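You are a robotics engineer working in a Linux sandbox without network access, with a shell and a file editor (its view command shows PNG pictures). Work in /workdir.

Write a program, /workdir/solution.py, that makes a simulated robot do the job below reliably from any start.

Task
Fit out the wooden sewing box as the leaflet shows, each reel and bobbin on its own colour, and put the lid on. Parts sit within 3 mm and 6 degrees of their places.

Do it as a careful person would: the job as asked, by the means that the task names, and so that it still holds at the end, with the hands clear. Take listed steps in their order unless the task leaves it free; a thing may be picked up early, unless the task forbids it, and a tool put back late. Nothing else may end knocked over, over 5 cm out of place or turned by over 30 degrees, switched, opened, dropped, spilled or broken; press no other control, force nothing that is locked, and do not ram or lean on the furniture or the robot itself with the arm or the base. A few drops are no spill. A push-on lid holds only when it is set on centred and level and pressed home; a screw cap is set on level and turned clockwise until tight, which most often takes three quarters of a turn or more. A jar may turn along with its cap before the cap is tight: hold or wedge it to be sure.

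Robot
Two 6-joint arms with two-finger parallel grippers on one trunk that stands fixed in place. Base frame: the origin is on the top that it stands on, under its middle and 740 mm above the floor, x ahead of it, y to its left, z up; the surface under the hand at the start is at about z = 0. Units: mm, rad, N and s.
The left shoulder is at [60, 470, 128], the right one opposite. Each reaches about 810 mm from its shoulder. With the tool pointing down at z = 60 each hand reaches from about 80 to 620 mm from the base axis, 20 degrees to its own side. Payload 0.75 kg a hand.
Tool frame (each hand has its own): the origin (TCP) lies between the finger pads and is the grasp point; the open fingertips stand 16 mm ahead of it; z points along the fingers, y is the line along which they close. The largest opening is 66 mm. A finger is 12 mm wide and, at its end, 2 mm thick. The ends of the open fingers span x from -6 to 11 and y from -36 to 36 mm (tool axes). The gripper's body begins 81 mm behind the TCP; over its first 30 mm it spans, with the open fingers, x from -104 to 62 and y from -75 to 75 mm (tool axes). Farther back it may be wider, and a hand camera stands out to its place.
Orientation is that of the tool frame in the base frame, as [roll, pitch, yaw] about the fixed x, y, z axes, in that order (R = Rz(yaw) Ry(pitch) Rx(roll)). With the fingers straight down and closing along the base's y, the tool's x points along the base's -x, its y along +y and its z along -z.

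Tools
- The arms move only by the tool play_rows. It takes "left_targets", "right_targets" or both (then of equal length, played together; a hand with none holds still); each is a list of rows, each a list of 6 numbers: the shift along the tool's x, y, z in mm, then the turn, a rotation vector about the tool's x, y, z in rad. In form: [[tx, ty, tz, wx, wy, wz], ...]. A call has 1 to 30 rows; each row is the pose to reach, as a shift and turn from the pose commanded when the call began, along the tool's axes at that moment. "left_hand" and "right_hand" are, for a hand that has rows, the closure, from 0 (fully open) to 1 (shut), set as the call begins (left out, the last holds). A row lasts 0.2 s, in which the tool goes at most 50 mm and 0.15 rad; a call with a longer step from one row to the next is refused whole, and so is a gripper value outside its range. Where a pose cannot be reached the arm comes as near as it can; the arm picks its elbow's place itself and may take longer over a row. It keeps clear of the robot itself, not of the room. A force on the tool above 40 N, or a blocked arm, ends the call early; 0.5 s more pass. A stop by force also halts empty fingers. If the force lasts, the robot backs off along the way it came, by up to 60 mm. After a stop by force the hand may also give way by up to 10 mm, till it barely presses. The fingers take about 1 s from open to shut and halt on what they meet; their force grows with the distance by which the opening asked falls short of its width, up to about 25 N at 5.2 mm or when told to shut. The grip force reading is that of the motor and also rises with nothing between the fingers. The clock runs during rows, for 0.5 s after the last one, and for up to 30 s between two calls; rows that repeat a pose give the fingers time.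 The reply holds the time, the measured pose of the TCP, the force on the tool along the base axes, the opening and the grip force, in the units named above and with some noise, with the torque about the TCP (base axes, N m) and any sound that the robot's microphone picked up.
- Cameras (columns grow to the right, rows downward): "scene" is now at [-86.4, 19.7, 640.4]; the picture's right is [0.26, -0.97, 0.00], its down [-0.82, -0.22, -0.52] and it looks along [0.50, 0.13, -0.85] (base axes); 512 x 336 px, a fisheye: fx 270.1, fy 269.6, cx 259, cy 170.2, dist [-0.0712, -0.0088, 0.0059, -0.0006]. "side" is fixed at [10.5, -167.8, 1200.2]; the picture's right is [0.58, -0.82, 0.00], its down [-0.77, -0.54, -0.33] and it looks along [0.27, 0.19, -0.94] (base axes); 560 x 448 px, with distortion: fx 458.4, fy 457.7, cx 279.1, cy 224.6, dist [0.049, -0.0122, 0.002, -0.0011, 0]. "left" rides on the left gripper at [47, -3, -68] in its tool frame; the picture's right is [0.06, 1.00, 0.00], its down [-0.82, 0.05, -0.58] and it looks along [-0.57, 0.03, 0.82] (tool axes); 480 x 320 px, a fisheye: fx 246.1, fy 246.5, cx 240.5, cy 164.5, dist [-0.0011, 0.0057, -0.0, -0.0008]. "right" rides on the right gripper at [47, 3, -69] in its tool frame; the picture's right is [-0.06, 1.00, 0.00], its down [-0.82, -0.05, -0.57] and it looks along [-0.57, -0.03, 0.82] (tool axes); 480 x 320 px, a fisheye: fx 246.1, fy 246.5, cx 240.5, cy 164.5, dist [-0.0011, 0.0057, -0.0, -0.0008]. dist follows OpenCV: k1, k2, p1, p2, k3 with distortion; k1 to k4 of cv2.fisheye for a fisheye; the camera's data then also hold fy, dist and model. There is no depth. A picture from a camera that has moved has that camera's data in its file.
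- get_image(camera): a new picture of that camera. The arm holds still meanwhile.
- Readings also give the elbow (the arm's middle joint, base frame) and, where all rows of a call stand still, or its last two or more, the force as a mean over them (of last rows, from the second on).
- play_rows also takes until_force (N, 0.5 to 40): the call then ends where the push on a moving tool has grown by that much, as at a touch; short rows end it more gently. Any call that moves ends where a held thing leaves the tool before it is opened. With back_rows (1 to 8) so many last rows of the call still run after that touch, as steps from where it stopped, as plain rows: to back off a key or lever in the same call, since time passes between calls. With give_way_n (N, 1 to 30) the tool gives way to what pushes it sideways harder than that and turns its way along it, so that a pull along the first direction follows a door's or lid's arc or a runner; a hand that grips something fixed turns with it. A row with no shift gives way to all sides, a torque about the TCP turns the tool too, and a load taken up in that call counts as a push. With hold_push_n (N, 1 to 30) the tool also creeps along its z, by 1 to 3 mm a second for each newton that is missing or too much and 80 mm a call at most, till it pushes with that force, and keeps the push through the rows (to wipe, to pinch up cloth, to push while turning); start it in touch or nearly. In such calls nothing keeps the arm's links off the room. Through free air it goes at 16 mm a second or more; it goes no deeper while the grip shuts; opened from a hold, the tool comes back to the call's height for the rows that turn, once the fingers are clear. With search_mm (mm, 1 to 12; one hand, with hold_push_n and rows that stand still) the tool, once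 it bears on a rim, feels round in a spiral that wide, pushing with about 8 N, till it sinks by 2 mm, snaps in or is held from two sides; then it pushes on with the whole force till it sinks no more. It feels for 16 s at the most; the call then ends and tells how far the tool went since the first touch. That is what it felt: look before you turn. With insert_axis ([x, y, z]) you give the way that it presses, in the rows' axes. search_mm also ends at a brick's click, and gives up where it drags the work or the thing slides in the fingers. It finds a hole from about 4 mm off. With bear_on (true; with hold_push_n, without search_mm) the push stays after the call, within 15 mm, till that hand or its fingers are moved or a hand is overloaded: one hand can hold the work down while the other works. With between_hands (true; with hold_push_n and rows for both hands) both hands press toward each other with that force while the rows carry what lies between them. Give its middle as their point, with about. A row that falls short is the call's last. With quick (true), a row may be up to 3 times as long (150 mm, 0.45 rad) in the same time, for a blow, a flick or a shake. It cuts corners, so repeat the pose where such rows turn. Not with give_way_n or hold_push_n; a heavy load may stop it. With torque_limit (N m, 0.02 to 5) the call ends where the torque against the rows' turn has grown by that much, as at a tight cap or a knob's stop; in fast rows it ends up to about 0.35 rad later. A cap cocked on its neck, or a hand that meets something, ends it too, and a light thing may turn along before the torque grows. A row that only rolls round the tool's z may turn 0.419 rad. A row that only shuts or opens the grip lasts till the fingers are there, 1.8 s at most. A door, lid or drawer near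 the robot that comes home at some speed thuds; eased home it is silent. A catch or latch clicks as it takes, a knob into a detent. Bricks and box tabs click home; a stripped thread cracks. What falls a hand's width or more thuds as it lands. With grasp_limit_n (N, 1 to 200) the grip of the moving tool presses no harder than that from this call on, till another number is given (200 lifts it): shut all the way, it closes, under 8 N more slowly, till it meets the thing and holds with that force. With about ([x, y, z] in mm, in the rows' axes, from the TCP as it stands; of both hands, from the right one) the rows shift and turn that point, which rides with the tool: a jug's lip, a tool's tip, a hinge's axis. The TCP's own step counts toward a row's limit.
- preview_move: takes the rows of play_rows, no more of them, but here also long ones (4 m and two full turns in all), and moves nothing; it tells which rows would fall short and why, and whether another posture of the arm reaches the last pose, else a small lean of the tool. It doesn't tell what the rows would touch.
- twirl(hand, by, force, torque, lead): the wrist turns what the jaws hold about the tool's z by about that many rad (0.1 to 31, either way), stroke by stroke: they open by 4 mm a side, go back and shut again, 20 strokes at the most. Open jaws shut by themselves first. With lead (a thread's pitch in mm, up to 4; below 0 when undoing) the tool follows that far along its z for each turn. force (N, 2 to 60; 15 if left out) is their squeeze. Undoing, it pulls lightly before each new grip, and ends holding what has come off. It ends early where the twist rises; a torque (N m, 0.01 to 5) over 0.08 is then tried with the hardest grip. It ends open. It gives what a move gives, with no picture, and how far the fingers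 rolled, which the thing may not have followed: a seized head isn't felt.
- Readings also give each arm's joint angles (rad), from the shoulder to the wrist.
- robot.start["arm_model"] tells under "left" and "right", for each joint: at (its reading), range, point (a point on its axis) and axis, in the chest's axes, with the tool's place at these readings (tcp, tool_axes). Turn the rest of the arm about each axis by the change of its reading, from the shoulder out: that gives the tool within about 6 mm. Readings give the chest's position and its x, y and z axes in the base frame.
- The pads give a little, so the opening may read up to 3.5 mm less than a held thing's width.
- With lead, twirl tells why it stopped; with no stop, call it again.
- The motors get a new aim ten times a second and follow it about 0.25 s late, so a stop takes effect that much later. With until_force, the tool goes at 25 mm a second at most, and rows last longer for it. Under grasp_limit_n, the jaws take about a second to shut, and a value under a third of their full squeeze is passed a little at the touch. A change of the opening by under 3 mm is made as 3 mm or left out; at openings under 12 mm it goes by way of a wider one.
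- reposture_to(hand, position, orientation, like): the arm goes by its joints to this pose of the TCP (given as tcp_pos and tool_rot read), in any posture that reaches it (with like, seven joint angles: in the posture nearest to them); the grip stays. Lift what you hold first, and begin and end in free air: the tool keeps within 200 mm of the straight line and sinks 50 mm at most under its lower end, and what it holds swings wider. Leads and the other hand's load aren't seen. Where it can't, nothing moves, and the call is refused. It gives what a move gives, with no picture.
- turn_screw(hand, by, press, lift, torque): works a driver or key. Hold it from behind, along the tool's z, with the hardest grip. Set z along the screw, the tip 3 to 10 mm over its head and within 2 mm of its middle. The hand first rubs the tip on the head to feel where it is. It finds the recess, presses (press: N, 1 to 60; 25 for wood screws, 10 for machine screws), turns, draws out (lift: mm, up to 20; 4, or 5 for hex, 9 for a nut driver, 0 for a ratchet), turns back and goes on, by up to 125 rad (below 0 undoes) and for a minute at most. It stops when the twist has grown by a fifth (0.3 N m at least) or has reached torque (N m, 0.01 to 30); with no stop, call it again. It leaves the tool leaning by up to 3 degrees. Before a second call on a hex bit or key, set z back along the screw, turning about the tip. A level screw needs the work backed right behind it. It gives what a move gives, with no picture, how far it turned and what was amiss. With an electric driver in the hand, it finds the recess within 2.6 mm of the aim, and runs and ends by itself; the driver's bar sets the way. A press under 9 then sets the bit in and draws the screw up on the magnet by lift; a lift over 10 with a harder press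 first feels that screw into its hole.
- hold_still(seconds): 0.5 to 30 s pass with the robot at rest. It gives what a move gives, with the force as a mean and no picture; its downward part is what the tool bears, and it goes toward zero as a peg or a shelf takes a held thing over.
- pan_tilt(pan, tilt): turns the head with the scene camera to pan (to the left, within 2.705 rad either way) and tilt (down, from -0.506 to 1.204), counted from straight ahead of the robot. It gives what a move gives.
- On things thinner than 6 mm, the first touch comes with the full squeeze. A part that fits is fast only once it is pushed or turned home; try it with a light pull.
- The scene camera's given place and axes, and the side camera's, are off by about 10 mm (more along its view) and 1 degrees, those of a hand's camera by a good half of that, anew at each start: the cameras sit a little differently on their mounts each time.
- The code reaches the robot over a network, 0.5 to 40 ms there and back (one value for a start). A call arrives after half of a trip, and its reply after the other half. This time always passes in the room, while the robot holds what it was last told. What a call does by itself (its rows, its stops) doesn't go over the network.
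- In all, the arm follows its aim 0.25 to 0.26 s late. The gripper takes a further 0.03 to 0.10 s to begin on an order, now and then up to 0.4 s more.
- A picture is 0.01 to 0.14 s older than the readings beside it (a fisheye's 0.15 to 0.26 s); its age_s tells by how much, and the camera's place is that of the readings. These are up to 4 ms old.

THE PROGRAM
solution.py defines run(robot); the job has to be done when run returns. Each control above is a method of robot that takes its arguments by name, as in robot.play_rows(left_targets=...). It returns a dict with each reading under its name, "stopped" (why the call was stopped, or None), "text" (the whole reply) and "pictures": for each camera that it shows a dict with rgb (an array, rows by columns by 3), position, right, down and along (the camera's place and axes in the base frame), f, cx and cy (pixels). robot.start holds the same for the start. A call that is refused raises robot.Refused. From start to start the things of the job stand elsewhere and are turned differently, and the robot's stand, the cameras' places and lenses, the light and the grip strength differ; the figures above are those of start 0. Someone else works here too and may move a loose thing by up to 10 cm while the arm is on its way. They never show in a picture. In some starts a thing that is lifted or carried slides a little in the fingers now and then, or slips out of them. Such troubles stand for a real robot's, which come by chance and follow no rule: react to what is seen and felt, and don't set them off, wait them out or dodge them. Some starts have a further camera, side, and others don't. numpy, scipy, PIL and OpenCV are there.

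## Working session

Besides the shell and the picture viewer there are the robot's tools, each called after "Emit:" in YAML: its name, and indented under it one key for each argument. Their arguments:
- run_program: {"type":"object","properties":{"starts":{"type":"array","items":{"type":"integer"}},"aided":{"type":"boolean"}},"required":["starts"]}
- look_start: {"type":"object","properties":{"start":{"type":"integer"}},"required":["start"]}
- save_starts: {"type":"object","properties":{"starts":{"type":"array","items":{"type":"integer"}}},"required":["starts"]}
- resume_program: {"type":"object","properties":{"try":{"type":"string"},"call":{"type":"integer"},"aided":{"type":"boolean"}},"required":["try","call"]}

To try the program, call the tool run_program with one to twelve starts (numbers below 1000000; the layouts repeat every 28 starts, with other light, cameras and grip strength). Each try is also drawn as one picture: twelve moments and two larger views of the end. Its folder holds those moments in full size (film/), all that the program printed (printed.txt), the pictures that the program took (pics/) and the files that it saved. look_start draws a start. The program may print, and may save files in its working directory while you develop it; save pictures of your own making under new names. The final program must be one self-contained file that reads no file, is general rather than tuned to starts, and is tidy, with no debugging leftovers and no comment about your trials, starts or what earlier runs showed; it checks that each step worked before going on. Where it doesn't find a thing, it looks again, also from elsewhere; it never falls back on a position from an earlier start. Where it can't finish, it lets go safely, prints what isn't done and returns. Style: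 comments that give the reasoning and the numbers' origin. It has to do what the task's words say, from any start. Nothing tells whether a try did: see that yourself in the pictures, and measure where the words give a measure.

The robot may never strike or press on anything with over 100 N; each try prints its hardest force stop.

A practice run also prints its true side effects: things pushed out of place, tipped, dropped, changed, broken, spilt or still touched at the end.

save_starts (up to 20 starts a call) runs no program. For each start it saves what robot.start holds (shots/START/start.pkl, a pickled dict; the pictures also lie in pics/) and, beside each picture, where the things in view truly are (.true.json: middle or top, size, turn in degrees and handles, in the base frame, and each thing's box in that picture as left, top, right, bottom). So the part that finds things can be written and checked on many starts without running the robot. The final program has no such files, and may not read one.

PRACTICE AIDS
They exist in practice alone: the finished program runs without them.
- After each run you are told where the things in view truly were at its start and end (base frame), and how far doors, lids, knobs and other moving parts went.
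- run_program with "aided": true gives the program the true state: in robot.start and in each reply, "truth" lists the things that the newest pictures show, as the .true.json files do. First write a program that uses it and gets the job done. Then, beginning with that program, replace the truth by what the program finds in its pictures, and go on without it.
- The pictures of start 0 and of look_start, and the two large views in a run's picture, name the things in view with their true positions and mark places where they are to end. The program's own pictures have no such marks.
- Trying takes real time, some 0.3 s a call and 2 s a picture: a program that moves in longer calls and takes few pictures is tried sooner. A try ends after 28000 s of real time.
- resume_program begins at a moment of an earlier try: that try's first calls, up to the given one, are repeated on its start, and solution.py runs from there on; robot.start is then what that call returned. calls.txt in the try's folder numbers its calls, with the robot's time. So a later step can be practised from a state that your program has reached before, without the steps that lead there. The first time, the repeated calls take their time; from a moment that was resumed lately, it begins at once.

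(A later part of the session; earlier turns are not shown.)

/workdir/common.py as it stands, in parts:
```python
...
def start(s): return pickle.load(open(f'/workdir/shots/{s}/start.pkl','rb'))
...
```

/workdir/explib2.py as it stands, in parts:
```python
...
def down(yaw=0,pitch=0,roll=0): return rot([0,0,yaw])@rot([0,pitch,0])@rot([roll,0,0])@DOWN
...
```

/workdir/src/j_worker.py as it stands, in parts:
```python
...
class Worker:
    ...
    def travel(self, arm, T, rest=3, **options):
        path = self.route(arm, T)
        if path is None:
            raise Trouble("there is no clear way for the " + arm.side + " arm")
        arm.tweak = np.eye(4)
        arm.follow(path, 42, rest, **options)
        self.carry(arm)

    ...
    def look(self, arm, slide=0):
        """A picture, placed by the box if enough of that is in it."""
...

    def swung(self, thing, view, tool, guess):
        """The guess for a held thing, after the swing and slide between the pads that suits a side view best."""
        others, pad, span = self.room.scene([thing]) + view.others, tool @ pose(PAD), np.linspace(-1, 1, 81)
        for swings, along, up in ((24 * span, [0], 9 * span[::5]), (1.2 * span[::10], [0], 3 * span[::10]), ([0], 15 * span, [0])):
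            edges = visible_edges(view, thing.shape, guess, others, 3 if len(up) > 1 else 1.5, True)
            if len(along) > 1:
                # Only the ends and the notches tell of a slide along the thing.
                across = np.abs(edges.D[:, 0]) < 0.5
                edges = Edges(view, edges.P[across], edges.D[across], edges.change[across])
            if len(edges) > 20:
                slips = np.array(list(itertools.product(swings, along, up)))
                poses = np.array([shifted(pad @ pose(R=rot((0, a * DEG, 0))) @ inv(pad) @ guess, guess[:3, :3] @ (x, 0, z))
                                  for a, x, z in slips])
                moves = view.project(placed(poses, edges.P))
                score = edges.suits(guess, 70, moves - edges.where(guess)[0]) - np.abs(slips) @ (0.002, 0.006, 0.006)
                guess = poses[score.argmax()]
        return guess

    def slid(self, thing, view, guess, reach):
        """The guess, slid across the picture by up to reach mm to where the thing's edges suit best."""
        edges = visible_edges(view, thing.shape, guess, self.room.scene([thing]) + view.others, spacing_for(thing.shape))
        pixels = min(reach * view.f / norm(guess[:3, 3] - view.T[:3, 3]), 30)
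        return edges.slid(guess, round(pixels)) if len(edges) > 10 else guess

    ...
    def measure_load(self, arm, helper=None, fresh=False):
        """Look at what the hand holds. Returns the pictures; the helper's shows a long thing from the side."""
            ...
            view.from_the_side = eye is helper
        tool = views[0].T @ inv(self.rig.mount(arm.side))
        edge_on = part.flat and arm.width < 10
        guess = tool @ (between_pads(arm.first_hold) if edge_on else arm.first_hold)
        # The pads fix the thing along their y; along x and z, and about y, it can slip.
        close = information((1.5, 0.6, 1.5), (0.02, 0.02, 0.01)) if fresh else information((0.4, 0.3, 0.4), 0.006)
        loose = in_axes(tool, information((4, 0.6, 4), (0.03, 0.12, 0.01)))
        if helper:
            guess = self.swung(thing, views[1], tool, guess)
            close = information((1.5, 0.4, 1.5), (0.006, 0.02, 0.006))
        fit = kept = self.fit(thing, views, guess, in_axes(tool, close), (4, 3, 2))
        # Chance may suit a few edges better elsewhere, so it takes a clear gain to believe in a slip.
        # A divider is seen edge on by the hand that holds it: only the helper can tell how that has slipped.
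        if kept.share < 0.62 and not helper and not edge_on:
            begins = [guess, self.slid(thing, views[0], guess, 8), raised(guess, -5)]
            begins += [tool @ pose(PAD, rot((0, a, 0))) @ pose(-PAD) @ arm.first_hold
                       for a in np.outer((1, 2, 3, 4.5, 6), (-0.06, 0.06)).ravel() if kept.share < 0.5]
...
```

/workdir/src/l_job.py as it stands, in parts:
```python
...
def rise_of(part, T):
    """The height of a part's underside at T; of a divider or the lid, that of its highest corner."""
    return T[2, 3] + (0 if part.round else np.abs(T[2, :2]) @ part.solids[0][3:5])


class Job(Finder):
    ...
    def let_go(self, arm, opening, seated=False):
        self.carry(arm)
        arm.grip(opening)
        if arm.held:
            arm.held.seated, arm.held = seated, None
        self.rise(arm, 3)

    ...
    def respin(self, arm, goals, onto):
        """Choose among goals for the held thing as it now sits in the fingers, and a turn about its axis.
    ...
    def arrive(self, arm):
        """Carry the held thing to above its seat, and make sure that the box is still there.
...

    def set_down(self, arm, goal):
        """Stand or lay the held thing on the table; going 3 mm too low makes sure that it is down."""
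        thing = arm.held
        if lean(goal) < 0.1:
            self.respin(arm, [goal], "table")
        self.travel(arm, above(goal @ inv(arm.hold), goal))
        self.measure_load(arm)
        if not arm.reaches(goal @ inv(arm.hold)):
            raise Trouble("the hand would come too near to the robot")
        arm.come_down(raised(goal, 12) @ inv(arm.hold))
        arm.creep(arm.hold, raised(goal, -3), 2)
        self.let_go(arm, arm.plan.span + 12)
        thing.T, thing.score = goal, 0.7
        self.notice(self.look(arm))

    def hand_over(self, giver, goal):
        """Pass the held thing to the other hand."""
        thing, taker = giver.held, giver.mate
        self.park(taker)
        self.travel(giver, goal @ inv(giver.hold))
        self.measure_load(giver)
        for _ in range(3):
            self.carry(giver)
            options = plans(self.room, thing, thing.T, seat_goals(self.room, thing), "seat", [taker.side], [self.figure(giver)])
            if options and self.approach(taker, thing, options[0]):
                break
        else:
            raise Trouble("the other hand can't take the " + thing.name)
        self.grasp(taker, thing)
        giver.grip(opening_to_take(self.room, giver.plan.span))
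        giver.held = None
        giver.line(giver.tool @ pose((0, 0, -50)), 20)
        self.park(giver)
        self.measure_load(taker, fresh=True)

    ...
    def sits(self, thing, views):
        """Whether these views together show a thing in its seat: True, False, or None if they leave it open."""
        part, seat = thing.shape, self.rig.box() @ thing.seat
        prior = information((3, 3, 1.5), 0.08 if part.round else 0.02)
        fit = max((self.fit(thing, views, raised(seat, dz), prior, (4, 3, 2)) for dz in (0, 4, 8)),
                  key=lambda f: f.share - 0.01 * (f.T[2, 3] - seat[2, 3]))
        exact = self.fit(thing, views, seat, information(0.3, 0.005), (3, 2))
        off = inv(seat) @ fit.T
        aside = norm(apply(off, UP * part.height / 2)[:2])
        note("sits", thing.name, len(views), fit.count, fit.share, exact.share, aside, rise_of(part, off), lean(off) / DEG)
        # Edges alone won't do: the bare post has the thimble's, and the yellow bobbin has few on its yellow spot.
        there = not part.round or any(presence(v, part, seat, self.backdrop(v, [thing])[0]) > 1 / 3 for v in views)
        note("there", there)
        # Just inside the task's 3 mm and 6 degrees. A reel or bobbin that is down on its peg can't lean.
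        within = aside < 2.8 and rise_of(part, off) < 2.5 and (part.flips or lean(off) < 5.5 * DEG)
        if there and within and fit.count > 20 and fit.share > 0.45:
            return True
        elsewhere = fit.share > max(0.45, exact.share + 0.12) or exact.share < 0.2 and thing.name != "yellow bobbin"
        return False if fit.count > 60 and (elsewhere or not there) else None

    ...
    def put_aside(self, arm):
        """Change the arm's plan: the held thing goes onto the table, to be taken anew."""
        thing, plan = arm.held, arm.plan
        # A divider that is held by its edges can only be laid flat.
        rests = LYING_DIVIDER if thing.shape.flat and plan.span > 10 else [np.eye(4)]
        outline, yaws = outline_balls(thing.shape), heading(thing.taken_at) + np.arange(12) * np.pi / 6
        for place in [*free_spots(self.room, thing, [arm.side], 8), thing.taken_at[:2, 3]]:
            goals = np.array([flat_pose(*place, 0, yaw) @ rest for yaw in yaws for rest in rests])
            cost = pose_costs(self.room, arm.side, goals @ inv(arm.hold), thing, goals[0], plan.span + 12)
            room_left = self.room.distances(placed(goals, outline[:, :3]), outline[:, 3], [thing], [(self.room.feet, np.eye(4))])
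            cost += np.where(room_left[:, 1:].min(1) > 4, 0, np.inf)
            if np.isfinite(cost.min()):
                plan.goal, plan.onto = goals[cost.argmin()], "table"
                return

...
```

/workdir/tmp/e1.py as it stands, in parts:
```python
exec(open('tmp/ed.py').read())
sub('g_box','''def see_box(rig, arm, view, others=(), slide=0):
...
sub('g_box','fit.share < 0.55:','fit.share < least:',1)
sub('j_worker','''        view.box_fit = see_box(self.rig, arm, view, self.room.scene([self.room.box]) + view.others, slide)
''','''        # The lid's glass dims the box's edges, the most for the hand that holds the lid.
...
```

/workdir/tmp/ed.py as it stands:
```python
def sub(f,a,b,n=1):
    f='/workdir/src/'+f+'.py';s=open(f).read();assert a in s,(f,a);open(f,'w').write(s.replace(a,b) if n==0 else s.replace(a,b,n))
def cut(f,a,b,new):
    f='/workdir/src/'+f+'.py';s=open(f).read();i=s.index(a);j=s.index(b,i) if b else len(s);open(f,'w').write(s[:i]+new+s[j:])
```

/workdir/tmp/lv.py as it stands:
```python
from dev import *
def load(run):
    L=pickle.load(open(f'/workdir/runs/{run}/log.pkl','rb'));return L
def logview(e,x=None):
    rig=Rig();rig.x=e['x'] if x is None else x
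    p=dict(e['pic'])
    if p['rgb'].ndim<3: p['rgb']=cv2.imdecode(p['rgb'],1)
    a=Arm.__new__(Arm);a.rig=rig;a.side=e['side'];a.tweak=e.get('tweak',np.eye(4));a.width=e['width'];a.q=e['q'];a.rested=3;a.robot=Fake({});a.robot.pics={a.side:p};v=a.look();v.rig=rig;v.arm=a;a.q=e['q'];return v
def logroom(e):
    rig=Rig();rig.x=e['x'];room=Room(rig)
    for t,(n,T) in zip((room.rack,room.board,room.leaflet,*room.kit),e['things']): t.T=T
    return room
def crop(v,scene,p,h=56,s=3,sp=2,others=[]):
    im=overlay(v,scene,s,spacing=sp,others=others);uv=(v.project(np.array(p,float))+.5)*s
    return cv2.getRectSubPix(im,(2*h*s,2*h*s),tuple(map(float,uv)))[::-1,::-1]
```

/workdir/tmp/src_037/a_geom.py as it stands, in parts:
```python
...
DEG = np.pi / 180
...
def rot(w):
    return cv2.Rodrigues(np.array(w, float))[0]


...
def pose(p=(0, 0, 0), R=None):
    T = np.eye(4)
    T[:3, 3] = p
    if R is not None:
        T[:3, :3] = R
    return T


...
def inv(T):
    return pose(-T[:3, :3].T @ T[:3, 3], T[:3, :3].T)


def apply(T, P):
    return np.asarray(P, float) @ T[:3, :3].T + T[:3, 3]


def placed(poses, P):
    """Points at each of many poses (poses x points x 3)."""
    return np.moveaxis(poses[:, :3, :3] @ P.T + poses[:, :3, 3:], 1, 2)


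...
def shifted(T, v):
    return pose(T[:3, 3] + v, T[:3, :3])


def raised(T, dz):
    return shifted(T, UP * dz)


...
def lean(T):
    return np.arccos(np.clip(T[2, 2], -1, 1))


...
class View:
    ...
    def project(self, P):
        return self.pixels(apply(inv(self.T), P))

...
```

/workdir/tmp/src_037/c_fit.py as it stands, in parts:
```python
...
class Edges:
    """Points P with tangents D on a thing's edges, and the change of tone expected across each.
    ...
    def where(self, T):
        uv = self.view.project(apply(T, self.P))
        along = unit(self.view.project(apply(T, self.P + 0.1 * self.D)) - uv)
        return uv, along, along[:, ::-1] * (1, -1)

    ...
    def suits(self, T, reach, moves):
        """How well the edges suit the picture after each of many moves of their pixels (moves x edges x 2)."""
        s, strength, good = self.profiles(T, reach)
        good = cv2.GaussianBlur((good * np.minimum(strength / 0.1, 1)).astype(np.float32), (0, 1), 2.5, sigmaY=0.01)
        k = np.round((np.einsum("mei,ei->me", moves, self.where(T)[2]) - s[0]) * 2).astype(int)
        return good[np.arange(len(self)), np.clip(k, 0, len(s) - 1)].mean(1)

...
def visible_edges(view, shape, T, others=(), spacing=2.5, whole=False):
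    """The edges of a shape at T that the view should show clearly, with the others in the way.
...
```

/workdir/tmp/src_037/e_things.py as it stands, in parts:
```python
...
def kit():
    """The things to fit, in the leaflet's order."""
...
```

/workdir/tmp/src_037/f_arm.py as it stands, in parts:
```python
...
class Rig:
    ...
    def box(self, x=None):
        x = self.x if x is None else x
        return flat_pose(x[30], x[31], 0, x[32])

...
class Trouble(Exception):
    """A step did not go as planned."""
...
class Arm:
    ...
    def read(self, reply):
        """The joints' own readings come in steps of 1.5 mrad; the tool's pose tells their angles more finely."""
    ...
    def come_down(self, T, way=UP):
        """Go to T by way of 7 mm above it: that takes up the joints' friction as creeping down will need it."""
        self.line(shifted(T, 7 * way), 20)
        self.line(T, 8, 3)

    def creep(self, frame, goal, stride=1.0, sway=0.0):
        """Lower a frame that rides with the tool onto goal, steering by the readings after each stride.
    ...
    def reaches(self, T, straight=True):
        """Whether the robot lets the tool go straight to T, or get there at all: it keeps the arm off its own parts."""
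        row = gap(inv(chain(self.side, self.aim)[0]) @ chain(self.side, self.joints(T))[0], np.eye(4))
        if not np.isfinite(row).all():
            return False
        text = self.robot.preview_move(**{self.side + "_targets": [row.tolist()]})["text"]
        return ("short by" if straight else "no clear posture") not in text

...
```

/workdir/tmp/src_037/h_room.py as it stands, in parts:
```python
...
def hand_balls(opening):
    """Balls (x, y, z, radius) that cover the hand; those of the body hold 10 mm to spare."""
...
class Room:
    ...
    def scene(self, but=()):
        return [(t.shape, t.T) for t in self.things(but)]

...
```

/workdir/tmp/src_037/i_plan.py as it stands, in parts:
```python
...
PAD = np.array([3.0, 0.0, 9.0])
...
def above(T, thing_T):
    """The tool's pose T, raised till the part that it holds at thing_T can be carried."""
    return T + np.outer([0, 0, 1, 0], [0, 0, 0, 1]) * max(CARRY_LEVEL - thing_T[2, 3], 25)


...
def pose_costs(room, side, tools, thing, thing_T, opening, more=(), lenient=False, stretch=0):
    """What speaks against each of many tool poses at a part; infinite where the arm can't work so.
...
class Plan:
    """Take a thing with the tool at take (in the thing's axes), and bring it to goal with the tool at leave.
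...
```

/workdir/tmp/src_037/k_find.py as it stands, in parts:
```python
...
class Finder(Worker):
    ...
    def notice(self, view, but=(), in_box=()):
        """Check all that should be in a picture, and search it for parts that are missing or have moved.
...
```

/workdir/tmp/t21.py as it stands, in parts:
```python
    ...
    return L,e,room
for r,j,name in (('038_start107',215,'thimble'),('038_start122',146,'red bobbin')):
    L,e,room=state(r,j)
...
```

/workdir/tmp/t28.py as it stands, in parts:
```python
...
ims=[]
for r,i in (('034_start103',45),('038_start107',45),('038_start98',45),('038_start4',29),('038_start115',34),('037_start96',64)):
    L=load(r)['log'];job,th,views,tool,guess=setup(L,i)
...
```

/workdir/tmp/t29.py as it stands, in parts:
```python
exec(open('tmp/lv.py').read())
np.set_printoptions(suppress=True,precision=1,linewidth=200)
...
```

```bash
cd /workdir; cat > tmp/e2.py <<'EOF'
exec(open('tmp/ed.py').read())
cut('j_worker','    def swung(self','    def slid(self','''    def swung(self, arm, view, tool, guess):
        """The guess for a held thing, after the swing and slide between the pads that suits a side view best."""
        others, pad, span = self.room.scene([arm.held]) + view.others, tool @ pose(PAD), np.linspace(-1, 1, 81)
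        # A slide is sought within 16 mm of where the thing was to be grasped, so that errors can't add up.
        held_at = apply(inv(guess), pad[:3, 3])[0]
        slides = held_at - np.copysign(apply(arm.plan.leave, PAD)[0], held_at) + 16 * span
        for swings, along, up in ((24 * span, [0], 9 * span[::5]), (1.2 * span[::10], [0], 3 * span[::10]),
                                  ([0], slides, [0])):
            edges = visible_edges(view, arm.held.shape, guess, others, 3 if len(up) > 1 else 1.5, True)
            if len(along) > 1:
                # Only the ends and the notches tell of a slide. The notches count threefold, for an end
                # may stand right before a like edge of the box.
                weights = (np.abs(edges.D[:, 0]) < 0.5) * np.where(np.abs(edges.P[:, 0]) < 50, 3, 1)
                edges = Edges(view, *(np.repeat(a, weights, 0) for a in (edges.P, edges.D, edges.change)))
            if len(edges) > 20:
                slips = np.array(list(itertools.product(swings, along, up)))
                poses = np.array([shifted(pad @ pose(R=rot((0, a * DEG, 0))) @ inv(pad) @ guess, guess[:3, :3] @ (x, 0, z))
                                  for a, x, z in slips])
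                moves = view.project(placed(poses, edges.P))
                score = edges.suits(guess, 70, moves - edges.where(guess)[0]) - np.abs(slips) @ (0.002, 0.006, 0.006)
                guess = poses[score.argmax()]
        return guess

''')
sub('j_worker','self.swung(thing, views[1], tool, guess)','self.swung(arm, views[1], tool, guess)',1)
sub('l_job','''        # Just inside the task's 3 mm and 6 degrees. A reel or bobbin that is down on its peg can't lean.
        within = aside < 2.8 and rise_of(part, off) < 2.5 and (part.flips or lean(off) < 5.5 * DEG)
''','''        # Just inside the task's 3 mm and 6 degrees. But a small part can neither hang nor lean halfway down its
        # peg or socket, and the thimble's lower rim is so faint that even two views may put it 7 mm high.
        small = part.round and part.width < 40
        low = rise_of(part, off) < (7.5 if small and len(views) > 1 else 2.5)
        within = aside < 2.8 and low and (small or lean(off) < 5.5 * DEG)
''',1)
cut('l_job','    def set_down(self','    def hand_over(self','''    def rested(self, arm, goal):
        """A pose on the table for the held thing, raised by as much as the fingertips stand out under it."""
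        balls = hand_balls(arm.plan.span + 12)
        return raised(goal, max(1 - (apply(goal @ inv(arm.hold), balls[:, :3])[:, 2] - balls[:, 3]).min(), 0))

    def set_down(self, arm, goal):
        """Stand or lay the held thing on the table; going 3 mm too low makes sure that it is down."""
        thing = arm.held
        if lean(goal) < 0.1:
            self.respin(arm, [self.rested(arm, goal)], "table")
        self.travel(arm, above(goal @ inv(arm.hold), goal))
        self.measure_load(arm)
        end = self.rested(arm, goal)
        if not arm.reaches(end @ inv(arm.hold)):
            raise Trouble("the hand would come too near to the robot")
        arm.come_down(raised(end, 12) @ inv(arm.hold))
        arm.creep(arm.hold, raised(end if thing.shape.round else goal, -3), 2)
        self.let_go(arm, arm.plan.span + 12)
        thing.T, thing.score = goal, 0.7
        self.notice(self.look(arm))

''')
sub('l_job','''            cost = pose_costs(self.room, arm.side, goals @ inv(arm.hold), thing, goals[0], plan.span + 12)
''','''            tools = np.array([self.rested(arm, goal) for goal in goals]) @ inv(arm.hold)
            cost = pose_costs(self.room, arm.side, tools, thing, goals[0], plan.span + 12)
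''',1)
EOF
./py tmp/e2.py; cat tmp/ed.py; cat src/k_find.py
```

```text
def sub(f,a,b,n=1):
    f='/workdir/src/'+f+'.py';s=open(f).read();assert a in s,(f,a);open(f,'w').write(s.replace(a,b) if n==0 else s.replace(a,b,n))
def cut(f,a,b,new):
    f='/workdir/src/'+f+'.py';s=open(f).read();i=s.index(a);j=s.index(b,i) if b else len(s);open(f,'w').write(s[:i]+new+s[j:])
# ----------------------------------------------------------------------------------------------
# Finding the things
# ----------------------------------------------------------------------------------------------
WALL = Shape().solid((0, 300), (-1500, 1500), (0, 1200)).block((6, 300), (-1500, 1500), (0, 1200), FELT, 1, False)
# The rack's three slots lie 32 mm apart; the long divider stands in an outer one. The middle one is
# emptied last: alone in an outer slot, a divider is easily wedged by the rack's own weight.
RACK_SLOTS = [flat_pose(0, y, 8) for y in (-32, 32, 0)]
TABLE_POINTS = np.array([(x, y, 15.0) for x in range(-20, 680, 25) for y in range(-500, 660, 25)])


def lying_pose(part, place, yaw):
    return flat_pose(*place[:2], place[2] + part.width / 2, yaw) @ pose(R=rot((0, part.topples, 0))) @ pose(-UP * part.height / 2)


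def group_edges(view, group, T, others):
    """The visible edges of a group of shapes [(shape, place), ...] at T, as those of one thing."""
    parts = []
    for i, (shape, place) in enumerate(group):
        e = visible_edges(view, shape, T @ place, [(s, T @ p) for s, p in group[:i] + group[i + 1:]] + others, 4)
        parts.append((apply(place, e.P), e.D @ place[:3, :3].T, e.change))
    return Edges(view, *map(np.vstack, zip(*parts)))


class Finder(Worker):
    def __init__(self, robot):
        super().__init__(robot)
        self.lens, self.head_error, self.random = {}, np.eye(4), np.random.default_rng(0)

    def head_view(self):
        """A picture of the whole table, with the arms out of the way."""
        self.robot.pan_tilt(pan=0.0, tilt=1.05)
        self.robot.hold_still(seconds=0.5)
        view = View(self.robot.get_image(camera="scene")["pictures"]["scene"])
        view.T, view.others = self.head_error @ view.T, [self.figure(arm) for arm in self.arms.values()]
        return view

    def calibrate_head(self, view):
        """Put the head's camera right by the box, once the hands have measured where that is."""
        explain(view, view.others)
        for _, T in match(view, [(BOX, np.eye(4))], turned_about(self.rig.box(), (-0.03, 0, 0.03)), 60, 3)[:1]:
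            fit = Fit(lambda T: [visible_edges(view, BOX, T, view.others)], T, information(20, 0.015), (4, 3, 2, 2))
            note("head", fit.count, fit.share, gap(fit.T, self.rig.box()) * (1, 1, 1, 57, 57, 57))
            if fit.share > 0.6:
                self.head_error = self.rig.box() @ inv(fit.T)
                view.T = self.head_error @ view.T

    def find_large(self, view, group, yaws, but, lying=np.eye(4), centres=((330, -300), (330, 0), (330, 300))):
        """The correlation and the pose of a large thing's best match anywhere in the head's view."""
        explain(view, self.room.scene(but) + view.others)
        rough = [found for x, y in centres
                 for found in match(view, group, [flat_pose(x, y, 0, yaw) @ lying for yaw in yaws], 230, 6)]
        fine = [found for _, T in sorted(rough, key=lambda f: -f[0])[:4]
                for found in match(view, group, turned_about(T, np.arange(-2, 3) * 3 * DEG), 16, 4)]
        return max(fine, key=lambda f: f[0], default=(0, None))

    def find_box(self, view, last=None):
        group = [(BOX, np.eye(4))] + [(thing.shape, thing.seat) for thing in self.room.kit if thing.seated]
        yaws = np.arange(24) * 15 * DEG if last is None else heading(last) + np.arange(-4, 5) * 12 * DEG
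        score, T = self.find_large(view, group, yaws, [self.room.box, *self.room.kit])
        note("box", score)
        if score < 0.55:
            raise Trouble("the box is not to be seen")
        self.rig.put_box(T, 20)

    def find_walls(self, view, margin):
        """Put the walls where the view shows them, less a margin. The left arm's foot takes up y to 572 mm."""
        walls = self.room.walls
        for axis in (0, 1):
            at = find_wall(view, axis, self.room.scene(walls.values()) + view.others)
            note("wall", axis, at)
            if at and (axis not in walls or -30 < at - walls[axis].T[axis, 3] < 110):
                wall = walls.setdefault(axis, Thing("wall", WALL))
                wall.T = flat_pose(0, 0, 0, axis * np.pi / 2) @ flat_pose(max(at - margin, 566), 0)

    def find_rack(self, view):
        """Find the rack, with the dividers that have not been taken from it."""
        room = self.room
        slots = {thing: slot for thing, slot in zip(room.kit, RACK_SLOTS) if not thing.handled}
        group = [(RACK, np.eye(4))] + [(thing.shape, slot) for thing, slot in slots.items()]
        score, T = self.find_large(view, group, np.arange(24) * 15 * DEG, [room.rack, *slots])
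        note("rack", score)
        if score > 0.5:
            room.rack.T = T
            for thing, slot in slots.items():
                thing.T = T @ slot

    def find_lid(self, view):
        lid = self.room.kit[-1]
        score, T = self.find_large(view, [(LID, np.eye(4))], np.arange(18) * 10 * DEG, [lid])
        note("lid", score)
        lid.T = T if score > 0.5 else None

    def overview(self, view, margin):
        """Find the large things in the head's view, each in what those before it leave unexplained."""
        room = self.room
        for thing in (room.rack, room.board, room.leaflet, *room.kit):
            thing.T = None
        self.find_rack(view)
        self.find_lid(view)
        score, T = self.find_large(view, [(BOARD, np.eye(4))], np.arange(-3, 4) * 10 * DEG, [room.board])
        room.board.T = T if score > 0.25 else None
        score, T = self.find_large(view, [(LEAFLET, np.eye(4))], np.arange(-3, 4) * 8 * DEG, [room.leaflet], LEAFLET_LEAN, [(540, 40)])
        room.leaflet.T = T if score > 0.35 else None
        self.find_walls(view, margin)

    def calibrate(self, arm, count=6):
        """Look at the box from several sides: that tells the arm's errors, and where the box is."""
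        seen = 0
        for turn, slant, distance in ((0, 30, 280), (0.8, 25, 260), (-0.8, 25, 260), (0, 50, 300), (1.6, 20, 230), (-1.6, 20, 230))[:count]:
            middle = apply(self.rig.box(), (0, 0, 30))
            poses = [camera_pose(middle, bearing(arm.side, middle) + turn * k, (slant + more) * DEG, distance + farther)
                     for k in (1, 0.7) for more, farther in ((0, 0), (12, 0), (12, 50), (25, 50))]
            view = self.go_and_look(arm, poses, (55, 30, 20)[min(seen, 2)])
            seen += bool(view and view.box_fit)
            note("calibrate", arm.side, view and view.box_fit and (view.box_fit.count, round(view.box_fit.share, 2), round(view.box_fit.surprise)))
        return seen

    def showing(self, lens, cameras):
        """How well each of these camera poses shows each of the table's points, from 0 to 1."""
        Q = np.einsum("npi,nij->npj", TABLE_POINTS - cameras[:, None, :3, 3], cameras[:, :3, :3]).astype(np.float32)
        return lens.sees(lens.pixels(Q)) * np.clip((520 - norm(Q, axis=2)) / 150, 0, 1).astype(np.float32)

    def sweep(self, weights, done, in_box=()):
        """Take the pictures that show the most of the table's points by their weights, till done() holds."""
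        options = []
        for arm in self.arms.values() if not done() else ():
            poses = np.array([camera_pose(np.array([x, y, 0.0]), bearing(arm.side, (x, y)) + turn, slant * DEG, 320)
                              for x in range(110, 600, 90) for y in range(-440, 600, 90)
                              for turn in (-1.5, -0.75, 0, 0.75, 1.5) for slant in (10, 30)])
            poses = poses[slack(arm.side, self.rig.joints(arm.side, poses)) > 0.08]
            options.append((arm, poses, self.showing(self.lens[arm.side], poses @ self.rig.mount(arm.side))))
        need, last = np.ones(len(TABLE_POINTS), np.float32), None
        while not done():
            gains = [np.minimum(shown, need) @ weights * (1.5 if arm is last else 1) for arm, _, shown in options]
            (arm, poses, shown), gain = max(zip(options, gains), key=lambda o: o[1].max())
            if gain.max() < 30 * weights.mean():
                return
            order, last = np.argsort(-gain)[:12], arm
            self.park(arm.mate)
            view = self.go_and_look(arm, poses[order])
            shown[order] = 0
            if view:
                self.notice(view, in_box=in_box)
                rays = TABLE_POINTS - view.T[:3, 3]
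                clear = cast(self.room.scene(self.room.kit), view.T[:3, 3], unit(rays))[0] > norm(rays, axis=1) - 30
                need = np.maximum(need - self.showing(self.lens[arm.side], view.T[None])[0] * np.where(clear, 0.8, 0.2), 0)
                note("sweep", arm.side, gain.max(), need.mean())

    def in_view(self, view, shape, T, scene):
        """The share of a shape's edges that the view should show, and from near enough."""
        eye = view.T[:3, 3]
        P = apply(T, shape.edges(apply(inv(T), eye), 8)[0])
        P = P[::len(P) // 150 + 1]
        far = norm(P - eye, axis=1)
        return np.mean(view.sees(view.project(P), 4) & (far < 480) & (cast(scene, eye, unit(P - eye))[0] > far - 12))

    def groups(self, thing):
        """The ways a large thing may look: the rack, with what it still holds, either way round."""
        room = self.room
        if thing is not room.rack:
            return [[(thing, np.eye(4))]]
        inside = [(t, inv(thing.T) @ t.T) for t in room.kit[:3] if t.T is not None and not t.seated]
        inside = [(t, place) for t, place in inside if norm(place[:3, 3]) < 50 and lean(place) < 0.2]
        return [[(thing, np.eye(4))] + [(t, flat_pose(0, 0, 0, turn) @ place) for t, place in inside] for turn in (0, np.pi)]

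    def check_large(self, view, thing):
        """Measure the rack, the board, the leaflet or the lid anew if the view shows enough of it."""
        groups = self.groups(thing)
        scene = self.room.scene([t for t, _ in groups[0]]) + view.others
        seen = self.in_view(view, thing.shape, thing.T, scene)
        if seen < max(0.35, thing.score - 0.15):
            return
        explain(view, scene)
        best = None
        for reach, turns in ((40, (-3, 0, 3)), (125, range(-24, 25, 8))):
            for group in groups:
                shapes = [(t.shape, place) for t, place in group]
                for score, T in match(view, shapes, turned_about(thing.T, np.array(turns) * DEG), reach, 3)[:1]:
                    fit = Fit(lambda T: [group_edges(view, shapes, T, scene)], T, information((5, 5, 1), (0.005, 0.005, 0.05)), (8, 5, 3, 2))
                    note("large", thing.name, reach, seen, score, fit.count, fit.share, gap(fit.T, thing.T)[:2])
                    if score > 0.3 and fit.count > 60 and fit.share > 0.45 and (best is None or fit.share + score > best[0]):
                        best = fit.share + score, fit.T, group
            if best:
                T = step(thing.T, gap(best[1], thing.T) * (1, 1, 0, 0, 0, 1))
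                for t, place in best[2]:
                    t.T, t.score = T @ place, seen
                return

    def resting_poses(self, thing, place):
        """The ways in which a round part may stand or lie at this place."""
        room, part, board = self.room, thing.shape, self.room.board.T
        under = room.scene([*room.kit[:-1], *room.walls.values()])
        level = 500 - np.median([cast(under, np.r_[place[:2] + d, 500], -UP[None])[0][0]
                                 for d in ((7, 0), (-4, 6), (-4, -6))])
        level = 8 if 8 < level < 26 and norm(place[:2] - room.box.T[:2, 3]) > 170 else level
        poses, seat = [flat_pose(*place[:2], level)], room.box.T @ thing.seat
        if norm(place[:2] - seat[:2, 3]) < 20:
            # Caught on the edge of its seat, it leans by about 0.16 rad.
            poses += [seat] + [raised(seat, 4) @ pose(R=rot((0.16 * np.cos(a), 0.16 * np.sin(a), 0))) for a in range(6)]
        if board is not None:
            # On the board a bobbin sits on a collar; over its edge a part leans with one side on the table.
            local = apply(inv(board), place)[:2]
            inside = (104, 123) - np.abs(local)
            if inside.min() > 0 and part.height < 15:
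                poses.append(flat_pose(*place[:2], 15))
            for k in np.flatnonzero(np.abs(inside) < part.width / 2 + part.height / 4) if inside.min() > -part.width else ():
                axis = np.cross(UP, board[:3, k]) * np.sign(local[k])
                poses += [pose((*place[:2], 0.4 * part.width * tilt), rot(axis * tilt)) for tilt in (0.22, 0.36)]
                poses += [flat_pose(*place[:2], 8 - min(level, 8))]
        if part.width < 40:
            poses += [lying_pose(part, (*place[:2], level), k * np.pi / 6) for k in range(6 if part.flips else 12)]
        return poses

    def judge(self, view, thing, poses, reach, scene, count=2):
        """The best few of these poses for a part, slid by up to reach mm and fitted, with scores from 0 to 1."""
        part, judged = thing.shape, [(0.0, poses[0])]
        group, grain = [(part, np.eye(4))], np.clip(norm(poses[0][:3, 3] - view.T[:3, 3]) / view.f, part.width / 20, 2.5)
        found = match_outline(view, part, poses, reach, scene) if part.shiny else match(view, group, poses, reach, grain, scene)
        for likeness, T in found[:count]:
            if likeness > max(0.25, found[0][0] - 0.06 * count) and self.in_view(view, part, T, scene) > 0.6:
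                fit = Fit(lambda T: [visible_edges(view, part, T, scene, 1.5)], T, information((3, 3, 0.5), (0.06, 0.06, 0.1)), (3, 2))
                if part.shiny:
                    score = (likeness + sum(f[0] for f in match(view, group, [T], 1.5 * grain, grain, scene))) / 2
                else:
                    score = 0.65 * likeness + 0.35 * fit.share * min(1, fit.count / 25)
                judged.append((score, fit.T))
        return sorted(judged, key=lambda j: -j[0])

    def backdrop(self, view, but):
        """Explain a view by all but these things. Returns that scene, and where the table and the box show."""
        room, fixed = self.room, self.room.things(but)
        scene = [(t.shape, t.T) for t in fixed] + [(room.feet, np.eye(4)), *view.others]
        explain(view, scene)
        return (scene, np.isin(view.behind, [-1] + [i for i, t in enumerate(fixed) if t is room.board or t.shape is LID]),
                np.isin(view.behind, [i for i, t in enumerate(fixed) if t is room.box or t.seated]))

    def place_of(self, view, uv, scene):
        """Where the middle of a part seen at this pixel would be; None if that is too far off to tell."""
        eye, ray = view.T[:3, 3], view.T[:3, :3] @ view.rays(uv)
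        place = eye + ray * (cast(scene, eye, ray[None])[0][0] + 14 / min(ray[2], -0.1))
        near = norm(place - eye) < 470 and -50 < place[0] < 760 and -520 < place[1] < 700 and ray[2] < -0.4
        return place if near else None

    def confirm(self, view, thing, scene, others):
        """Whether the view shows a part where it was. One that it should show and doesn't is given up."""
        if self.in_view(view, thing.shape, thing.T, scene + others) < 0.85:
            return False
        score, T = self.judge(view, thing, [thing.T], 16, scene)[0]
        if score < thing.shape.clear:
            score, T = max((score, T), self.judge(view, thing, self.resting_poses(thing, thing.middle), 16, scene)[0], key=lambda j: j[0])
        note("check", thing.name, score, thing.score)
        if score > thing.shape.clear - 0.3:
            thing.T = T if score > thing.score - 0.1 else thing.T
            thing.score = min(0.9, max(score, thing.score) + 0.02)
        else:
            thing.score -= 0.2
            if thing.score < thing.shape.clear - 0.3:
                thing.lose()
        return score > thing.shape.clear

    def notice(self, view, but=(), in_box=()):
        """Check all that should be in a picture, and search it for parts that are missing or have moved.

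        Only the things in_box are sought in the box as well: its shadows would pass for the dull ones."""
        room, eye = self.room, view.T[:3, 3]
        for thing in (room.rack, room.board, room.leaflet, room.kit[-1]):
            if thing.T is not None and not thing.seated and thing not in but:
                self.check_large(view, thing)
        held = [arm.held for arm in self.arms.values()]
        parts = [t for t in room.kit if t.shape.round and not t.seated and t not in but and t not in held]
        scene, ground, inside = self.backdrop(view, parts)
        sure = [thing for thing in parts if thing.T is not None and self.confirm(
            view, thing, scene, [(t.shape, t.T) for t in parts if t.T is not None and t is not thing])]
        offers = []
        for thing in [t for t in parts if t not in sure and t.score < 0.85 and not t.shape.shiny]:
            places = [self.place_of(view, uv, scene) for uv in blobs(view, ground | inside & (thing in in_box), thing.shape)]
            places = [p for p in places if p is not None and not any(t.score > 0.82 and norm(
                np.cross(t.middle - eye, unit(p - eye))) < 0.6 * max(t.shape.width, t.shape.height) for t in parts)]
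            offers += [(*self.judge(view, thing, self.resting_poses(thing, place), thing.shape.width / 3 + 6, scene)[0], thing)
                       for place in places[:3]]
        for offer in sorted(offers, key=lambda o: -o[0]):
            self.accept(*offer, parts)
        for thing in [t for t in parts if t.shape.shiny and t not in sure]:
            scene, ground, inside = self.backdrop(view, [thing])
            places = [self.place_of(view, uv, scene) for uv in glints(view, ground | inside & (thing in in_box))]
            for place in [p for p in places if p is not None][:4]:
                score, T = self.judge(view, thing, self.resting_poses(thing, place), 15, scene)[0]
                middle = apply(T, (0, 0, thing.shape.height / 2))
                if room.distances(middle[None, None], np.zeros(1), [thing], [(room.feet, np.eye(4))]).min() > 2.5:
                    self.accept(score, T, thing, ())

    def accept(self, score, T, thing, parts):
        """Take T for a part's pose if that is its best so far, and better than what else was thought to be there."""
        middle = apply(T, (0, 0, thing.shape.height / 2))
        rivals = [t for t in parts if t.T is not None and norm(t.middle - middle) < (t.shape.width + thing.shape.width) * 0.45]
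        if score > max([thing.shape.clear - 0.15] + [t.score for t in (thing, *rivals)]) \
                and all(norm(middle - place) > 15 for place in thing.not_at):
            note("found", thing.name, score, middle.round(), lean(T))
            for rival in rivals:
                rival.lose()
            thing.T, thing.score = T, score

    def close_views(self, point, distance=200, slant=38):
        """Pictures of a point from one side after another, each by the nearer arm if that can."""
        for turn in (0.9, -0.9, 0.0, 1.9, -1.9, np.pi):
            for arm in sorted(self.arms.values(), key=lambda a: norm(point - SHOULDER[a.side])):
                if not arm.held:
                    poses = [camera_pose(point, bearing(arm.side, point) + turn + aside, (slant + more) * DEG, distance + farther)
                             for farther in (0, 40, 90) for more in (0, -14, 12, -28) for aside in (0, 0.3, -0.3)]
                    self.park(arm.mate)
                    view = self.go_and_look(arm, poses)
                    if view:
                        yield view
                        break

    def study(self, thing):
        """Look at a round part from three sides and settle how it stands or lies, if it is there at all."""
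        part, middle, views, guesses = thing.shape, thing.middle, [], []
        for view in self.close_views(middle):
            self.notice(view, [thing])
            scene = self.backdrop(view, [thing])[0]
            if self.in_view(view, part, thing.T, scene) > 0.7:
                views.append((view, scene))
                guesses += self.judge(view, thing, [thing.T, *self.resting_poses(thing, middle)], 16, scene, 3)
            if len(views) == 3:
                break
        if not views:
            return
        # A pose that is right in one picture only has the wrong height or lean: the others show it elsewhere.
        judged = max(([self.judge(view, thing, [T], 4, scene)[0] for view, scene in views]
                      for _, T in sorted(guesses, key=lambda g: -g[0])[:7]), key=lambda js: sum(j[0] for j in js))
        scores, T = np.array([j[0] for j in judged]) + 1e-6, judged[0][1]
        note("study", thing.name, scores, lean(T), T[:3, 3])
        if scores.mean() < part.clear - 0.24:
            thing.not_at.append(middle)
            thing.lose()
        else:
            thing.T = step(T, np.average([gap(j[1], T) for j in judged], 0, scores ** 4))
            thing.score = max(scores.max(), part.clear + 0.05)

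    def seek(self, thing):
        """Look for a thing: round its last place, in the box, then everywhere."""
        room = self.room
        if not thing.shape.round:
            return self.seek_large(thing)
        weights = [np.ones(len(TABLE_POINTS), np.float32)]
        if thing.last is not None:
            weights.insert(0, np.float32(np.exp(-0.5 * (norm((TABLE_POINTS - thing.last[:3, 3])[:, :2], axis=1) / 80) ** 2)))
        for weight in weights:
            self.sweep(weight, lambda: thing.T is not None, [thing] if thing.handled else ())
            if thing.T is None and thing.handled:
                for view in self.close_views(apply(room.box.T, (0, 0, 30)), 260, 18):
                    self.notice(view, in_box=[thing])
                    if thing.T is not None:
                        return
        if thing.T is None:
            thing.not_at.clear()

    def find_fallen(self, thing, views):
        """Search views for a divider or the lid in any pose near its last place. Returns the share met, and the pose.

        Of many random poses the best are kept and scattered anew, ever less widely and on sharper clues."""
        room, part = self.room, thing.shape
        middle, half = np.array(part.solids[0][:3]), np.array(part.solids[0][3:6])
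        along, across = half * (1, 0, 0), half * ((0, 0, 1) if part.flat else (0, 1, 0))
        sides = [(along, across), (across, along), (across - 10 * unit(across), along)]
        lines = np.array([np.linspace(k * a - b, k * a + b, 8) for a, b in sides for k in (-1, 1)])
        outline = lines[:4].reshape(-1, 3)
        for view in views:
            explain(view, room.scene([thing]) + view.others)
        images = [clues(view, part.colour) for view in views]
        last = flat_pose(*apply(thing.last, middle)[:2], 0, heading(thing.last))
        poses = np.array([raised(last, z) @ pose(R=rot((k * (np.pi / 8 if part.flat else 0.03), 0, 0)))
                          for z in (2, 15, 30, 45, 60, 72) for k in range(-4, 4)])
        poses = scattered(poses, 4000, (15, 28, 28), 0.15, self.random)
        for blur, keep, spread in ((5, 1500, 6), (3.5, 600, 4), (2.5, 300, 2.5), (1.5, 100, 1.5), (1.2, 4, 0)):
            poses = poses[np.abs(placed(poses, outline)[..., 2].min(1) - 36) < 38 + blur]
            score = sum(match_plate(view, cv2.GaussianBlur(image, (0, 0), blur) * (blur / 2, blur / 2, 1), lines, poses)
                        for view, image in zip(views, images))
            # Only the best of those that are much alike stays, and none that cuts into something.
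            poses = poses[np.argsort(-score)]
            cells = np.round(np.c_[poses[:, :3, 3] / 3, poses[:, :3, 0] * 40, poses[:, 2, 1:3] * 10] / blur)
            poses = poses[np.sort(np.unique(cells, axis=0, return_index=True)[1])[:3 * keep + 100]]
            d = room.distances(placed(poses, 0.9 * outline), np.zeros(len(outline)), [thing, room.rack]).min(1)
            poses = poses[d > -1 - blur][:keep]
            if spread:
                poses = scattered(poses, 35, spread * np.array([1.5, 1, 1]), spread * np.array([0.04, 0.01, 0.01]), self.random)
        # The notches settle which edge is up, and the slide along it.
        guesses = [T @ pose((slide, 0, 0), rot((roll, 0, 0))) @ pose(-middle)
                   for T in poses for roll in (0, np.pi) for slide in (0, -8, 8, -16, 16)]
        # What slips at once drops back to where it was taken from.
        guesses += [thing.taken_at @ pose((slide, 0, 0)) for slide in (0, -8, 8)]
        others = room.scene([thing])
        fits = [Fit(lambda T: [visible_edges(view, part, T, others + view.others, 4, True) for view in views],
                    T, information(4, 0.1), (4, 3, 2)) for T in guesses if lean(T) < 2.4]
        note("guesses", [(fit.count, round(fit.share, 2), fit.T[:3, 3]) for fit in fits[-3:]])
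        return max(((fit.share, fit.T) for fit in fits if fit.count > 100), key=lambda f: f[0], default=(0, None))

    def seek_large(self, thing):
        """Look for the lid or a divider: round the place where it fell, then with the head and from nearby."""
        room = self.room
        if thing.handled:
            aim = thing.last[:3, 3] * (1, 1, 0) + (0, 0, 30) + self.random.normal(size=3) * (12, 12, 0)
            views = list(itertools.islice(self.close_views(aim, 270, self.random.uniform(22, 36)), 4))
            share, T = self.find_fallen(thing, views) if views else (0, None)
            note("fallen", share, T if T is None else (T[:3, 3], lean(T)))
            if share > 0.6:
                thing.T, thing.score = T, 1.0
                return
        for arm in self.arms.values():
            self.park(arm)
        view = self.head_view()
        if thing.shape is LID:
            self.find_lid(view)
        elif thing.handled:
            score, T = self.find_large(view, [(thing.shape, np.eye(4))], np.arange(18) * 10 * DEG, [thing], LYING_DIVIDER[0])
            note("lying", score)
            thing.last = T if score > 0.6 else thing.last
        else:
            self.find_rack(view)
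        large = thing if thing.shape is LID else room.rack
        large.score = 0.0
        self.examine(large)

    def examine(self, large):
        """Measure a large thing from nearby, if only the head has seen it so far."""
        if large.T is not None and not large.score:
            for view in itertools.islice(self.close_views(large.T[:3, 3], 280, 25), 3):
                self.check_large(view, large)
                if large.score:
                    return

    def find_box_again(self):
        """Someone has moved the box: find it with the head, then with a free hand."""
        for arm in self.arms.values():
            self.park(arm)
        self.find_box(self.head_view(), self.rig.box())
        self.calibrate(next(arm for arm in self.arms.values() if not arm.held), 3)

    def get_ready(self):
        for arm in self.arms.values():
            arm.sync()
            # Something dark behind a finger hides its outline; then the hand turns aside.
            for turn in (0, 0.5, -0.5):
                self.travel(arm, PARK[arm.side] @ flat_pose(0, 0, 0, turn), **arm.opened(FULL_OPENING))
                view = arm.look()
                if arm.learn_mount(view):
                    break
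            # What the camera shows well: 12 px clear of the fingers and of the picture's rim.
            view.free = cv2.erode(view.free.astype(np.uint8), np.ones((25, 25)), borderValue=0) > 0
            self.lens[arm.side] = view
        # Till it is calibrated, the head's camera misplaces the walls by up to 45 mm; then by 15, a hand's by 6.
        view = self.head_view()
        self.find_box(view)
        self.overview(view, 45)
        for arm in self.arms.values():
            self.calibrate(arm)
            self.park(arm)
        self.calibrate_head(view)
        self.overview(view, 15)
        corner = self.go_and_look(self.arms["left"], [camera_pose(np.array([x, y, 0.0]), 0.8, 45 * DEG, 300)
                                                      for y in (560, 520, 470) for x in (560, 500)])
        if corner:
            self.find_walls(corner, 6)
            self.notice(corner)
```

```bash
cd /workdir; cat > tmp/e3.py <<'EOF'
exec(open('tmp/ed.py').read())
sub('l_job','raised(end if thing.shape.round else goal, -3)','raised(end, -3)',1)
EOF
./py tmp/e3.py; ./build; cat > tmp/t30.py <<'EOF'
exec(open('tmp/lv.py').read())
np.set_printoptions(suppress=True,precision=2,linewidth=200)
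for r,j,name in (('038_start107',215,'thimble'),('038_start122',146,'red bobbin')):
    L=load(r)['log'];e=L[j];room=logroom(e)
    for t,s in zip(room.kit,e['seated']): t.seated=s
    job=Job.__new__(Job);job.rig=room.rig;job.room=room
    th=[t for t in room.kit if t.name==name][0];th.taken_at=th.T
    a=logview(e).arm;a.held=th;a.hold=a.first_hold=e['hold'];a.plan=Plan(0,a.side,th.shape.width,None,None,None,'seat')
    job.put_aside(a);print(a.plan.onto,a.plan.goal[:3,3],job.rested(a,a.plan.goal)[:3,3],job.respin(a,[job.rested(a,a.plan.goal)],'table'),NOTES[-1])
EOF
./py tmp/t30.py; cat exp_inject.py; cat exp_d2.py
```

```text
# fault injection: the named things slip from the fingers once, after a random carried distance
DROPS={};GONE={}
_play=Arm.play
def play_inj(a,aims,**o):
    t=a.held
    if t is not None and id(t) in DROPS and a.width<a.plan.span+2 and not o:
        P=np.array([chain(a.side,q)[0][:3,3] for q in [a.aim,*aims]]);c=GONE.get(id(t),0)+np.cumsum(norm(np.diff(P,axis=0),axis=1))
        GONE[id(t)]=c[-1]
        if c[-1]>DROPS[id(t)]:
            k=int(np.argmax(c>DROPS.pop(id(t))))+1
            _play(a,aims[:k]+[aims[k-1]])
            try:
                _play(a,[a.aim],**a.opened(a.plan.span+8));_play(a,[a.aim]*2);_play(a,[a.aim],**a.opened(0))
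            except Trouble as e: note('inj',e)
            note('DROPPED',t.name,c[k-1],(a.tool@a.hold)[:3,3]);print('DROPPED',t.name,round(c[k-1]),(a.tool@a.hold)[:3,3].round())
            raise Trouble('injected slip')
    _play(a,aims,**o)
Arm.play=play_inj
def seed(robot): return np.random.default_rng(int(abs(np.sum(robot.start['pictures']['scene']['position']))*1000)+SALT)
def prelude(job):
    *parts,lid=job.room.kit
    job.get_ready()
    job.sweep(np.ones(len(TABLE_POINTS), np.float32), lambda: all(t.score > t.shape.clear for t in parts[3:]))
    for large in (job.room.board, lid, job.room.rack): job.examine(large)
def way(job,t):
    return 75+norm((job.rig.box()@t.seat)[:2,3]-t.T[:2,3])*1.1
SALT=1
def run2(robot):
    job=Job(robot);r=seed(robot);prelude(job);kit=job.room.kit
    k=r.integers(3);t=kit[k]
    DROPS[id(t)]=r.uniform(15,75) if r.random()<0.4 else r.uniform(75,way(job,t))
    some=[kit[i] for i in sorted(r.choice(np.arange(3,15),3,replace=False))]
    for t in some+[kit[-1]]:
        DROPS[id(t)]=r.uniform(15,75) if r.random()<0.3 or t.T is None else r.uniform(75,way(job,t))
    try:
        ok=job.fit_all(kit[:3]);ok2=job.fit_all(some)
        if ok and ok2: job.fit_all(kit[-1:])
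    except Trouble as e: print('END',e)
    for a in job.arms.values(): job.park(a)
    job.head_view()
    print('not done',[t.name for t in kit[:3]+some+kit[-1:] if not t.seated])Traceback (most recent call last):
  File "/workdir/tmp/t30.py", line 9, in <module>
    job.put_aside(a);print(a.plan.onto,a.plan.goal[:3,3],job.rested(a,a.plan.goal)[:3,3],job.respin(a,[job.rested(a,a.plan.goal)],'table'),NOTES[-1])
                                                                                                                                           ^^^^^
NameError: name 'NOTES' is not defined
```

```bash
cd /workdir; sed -i 's/,NOTES\[-1\])/)/' tmp/t30.py; ./py tmp/t30.py; cat > exp_e1.py <<'EOF'
# fault injection: some insertions fail until the thing has been put aside; some seated things are doubted once
FAIL={};DOUBT=set()
_insert=Job.insert
def insert_inj(s,arm):
    t=arm.held
    if FAIL.get(id(t),0)>0:
        FAIL[id(t)]-=1
        if t.shape.round and FAIL[id(t)]==1: s.arrive(arm)
        raise Trouble('inj '+t.name)
    return _insert(s,arm)
Job.insert=insert_inj
_sits=Job.sits
def sits_inj(s,t,views):
    if id(t) in DOUBT and TAG[0]=='review':
        if len(views)>3: DOUBT.discard(id(t));print('doubt',t.name)
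        return False
    return _sits(s,t,views)
Job.sits=sits_inj
_work=Job.work
def work_inj(job):
    r=np.random.default_rng(int(abs(np.sum(job.robot.start['pictures']['scene']['position']))*1000));kit=job.room.kit
    for i in r.choice(np.arange(3,15),3,replace=False): FAIL[id(kit[i])]=2
    FAIL[id(kit[r.choice([0,1,2,15])])]=4
    for i in r.choice(np.arange(3,15),2,replace=False): DOUBT.add(id(kit[i]))
    _work(job)
Job.work=work_inj
_print=print;SEEN=[]
def print(*a):
    s=' '.join(map(str,a))
    if not(s.startswith('inj') and s in SEEN): _print(s)
    SEEN.append(s)
EOF
./build exp_e1.py
```

```text
table [ 420. -320.    0.] [ 420.   -320.      4.42] 0
table [140. 120.   0.] [140.   120.     1.98] 0
```

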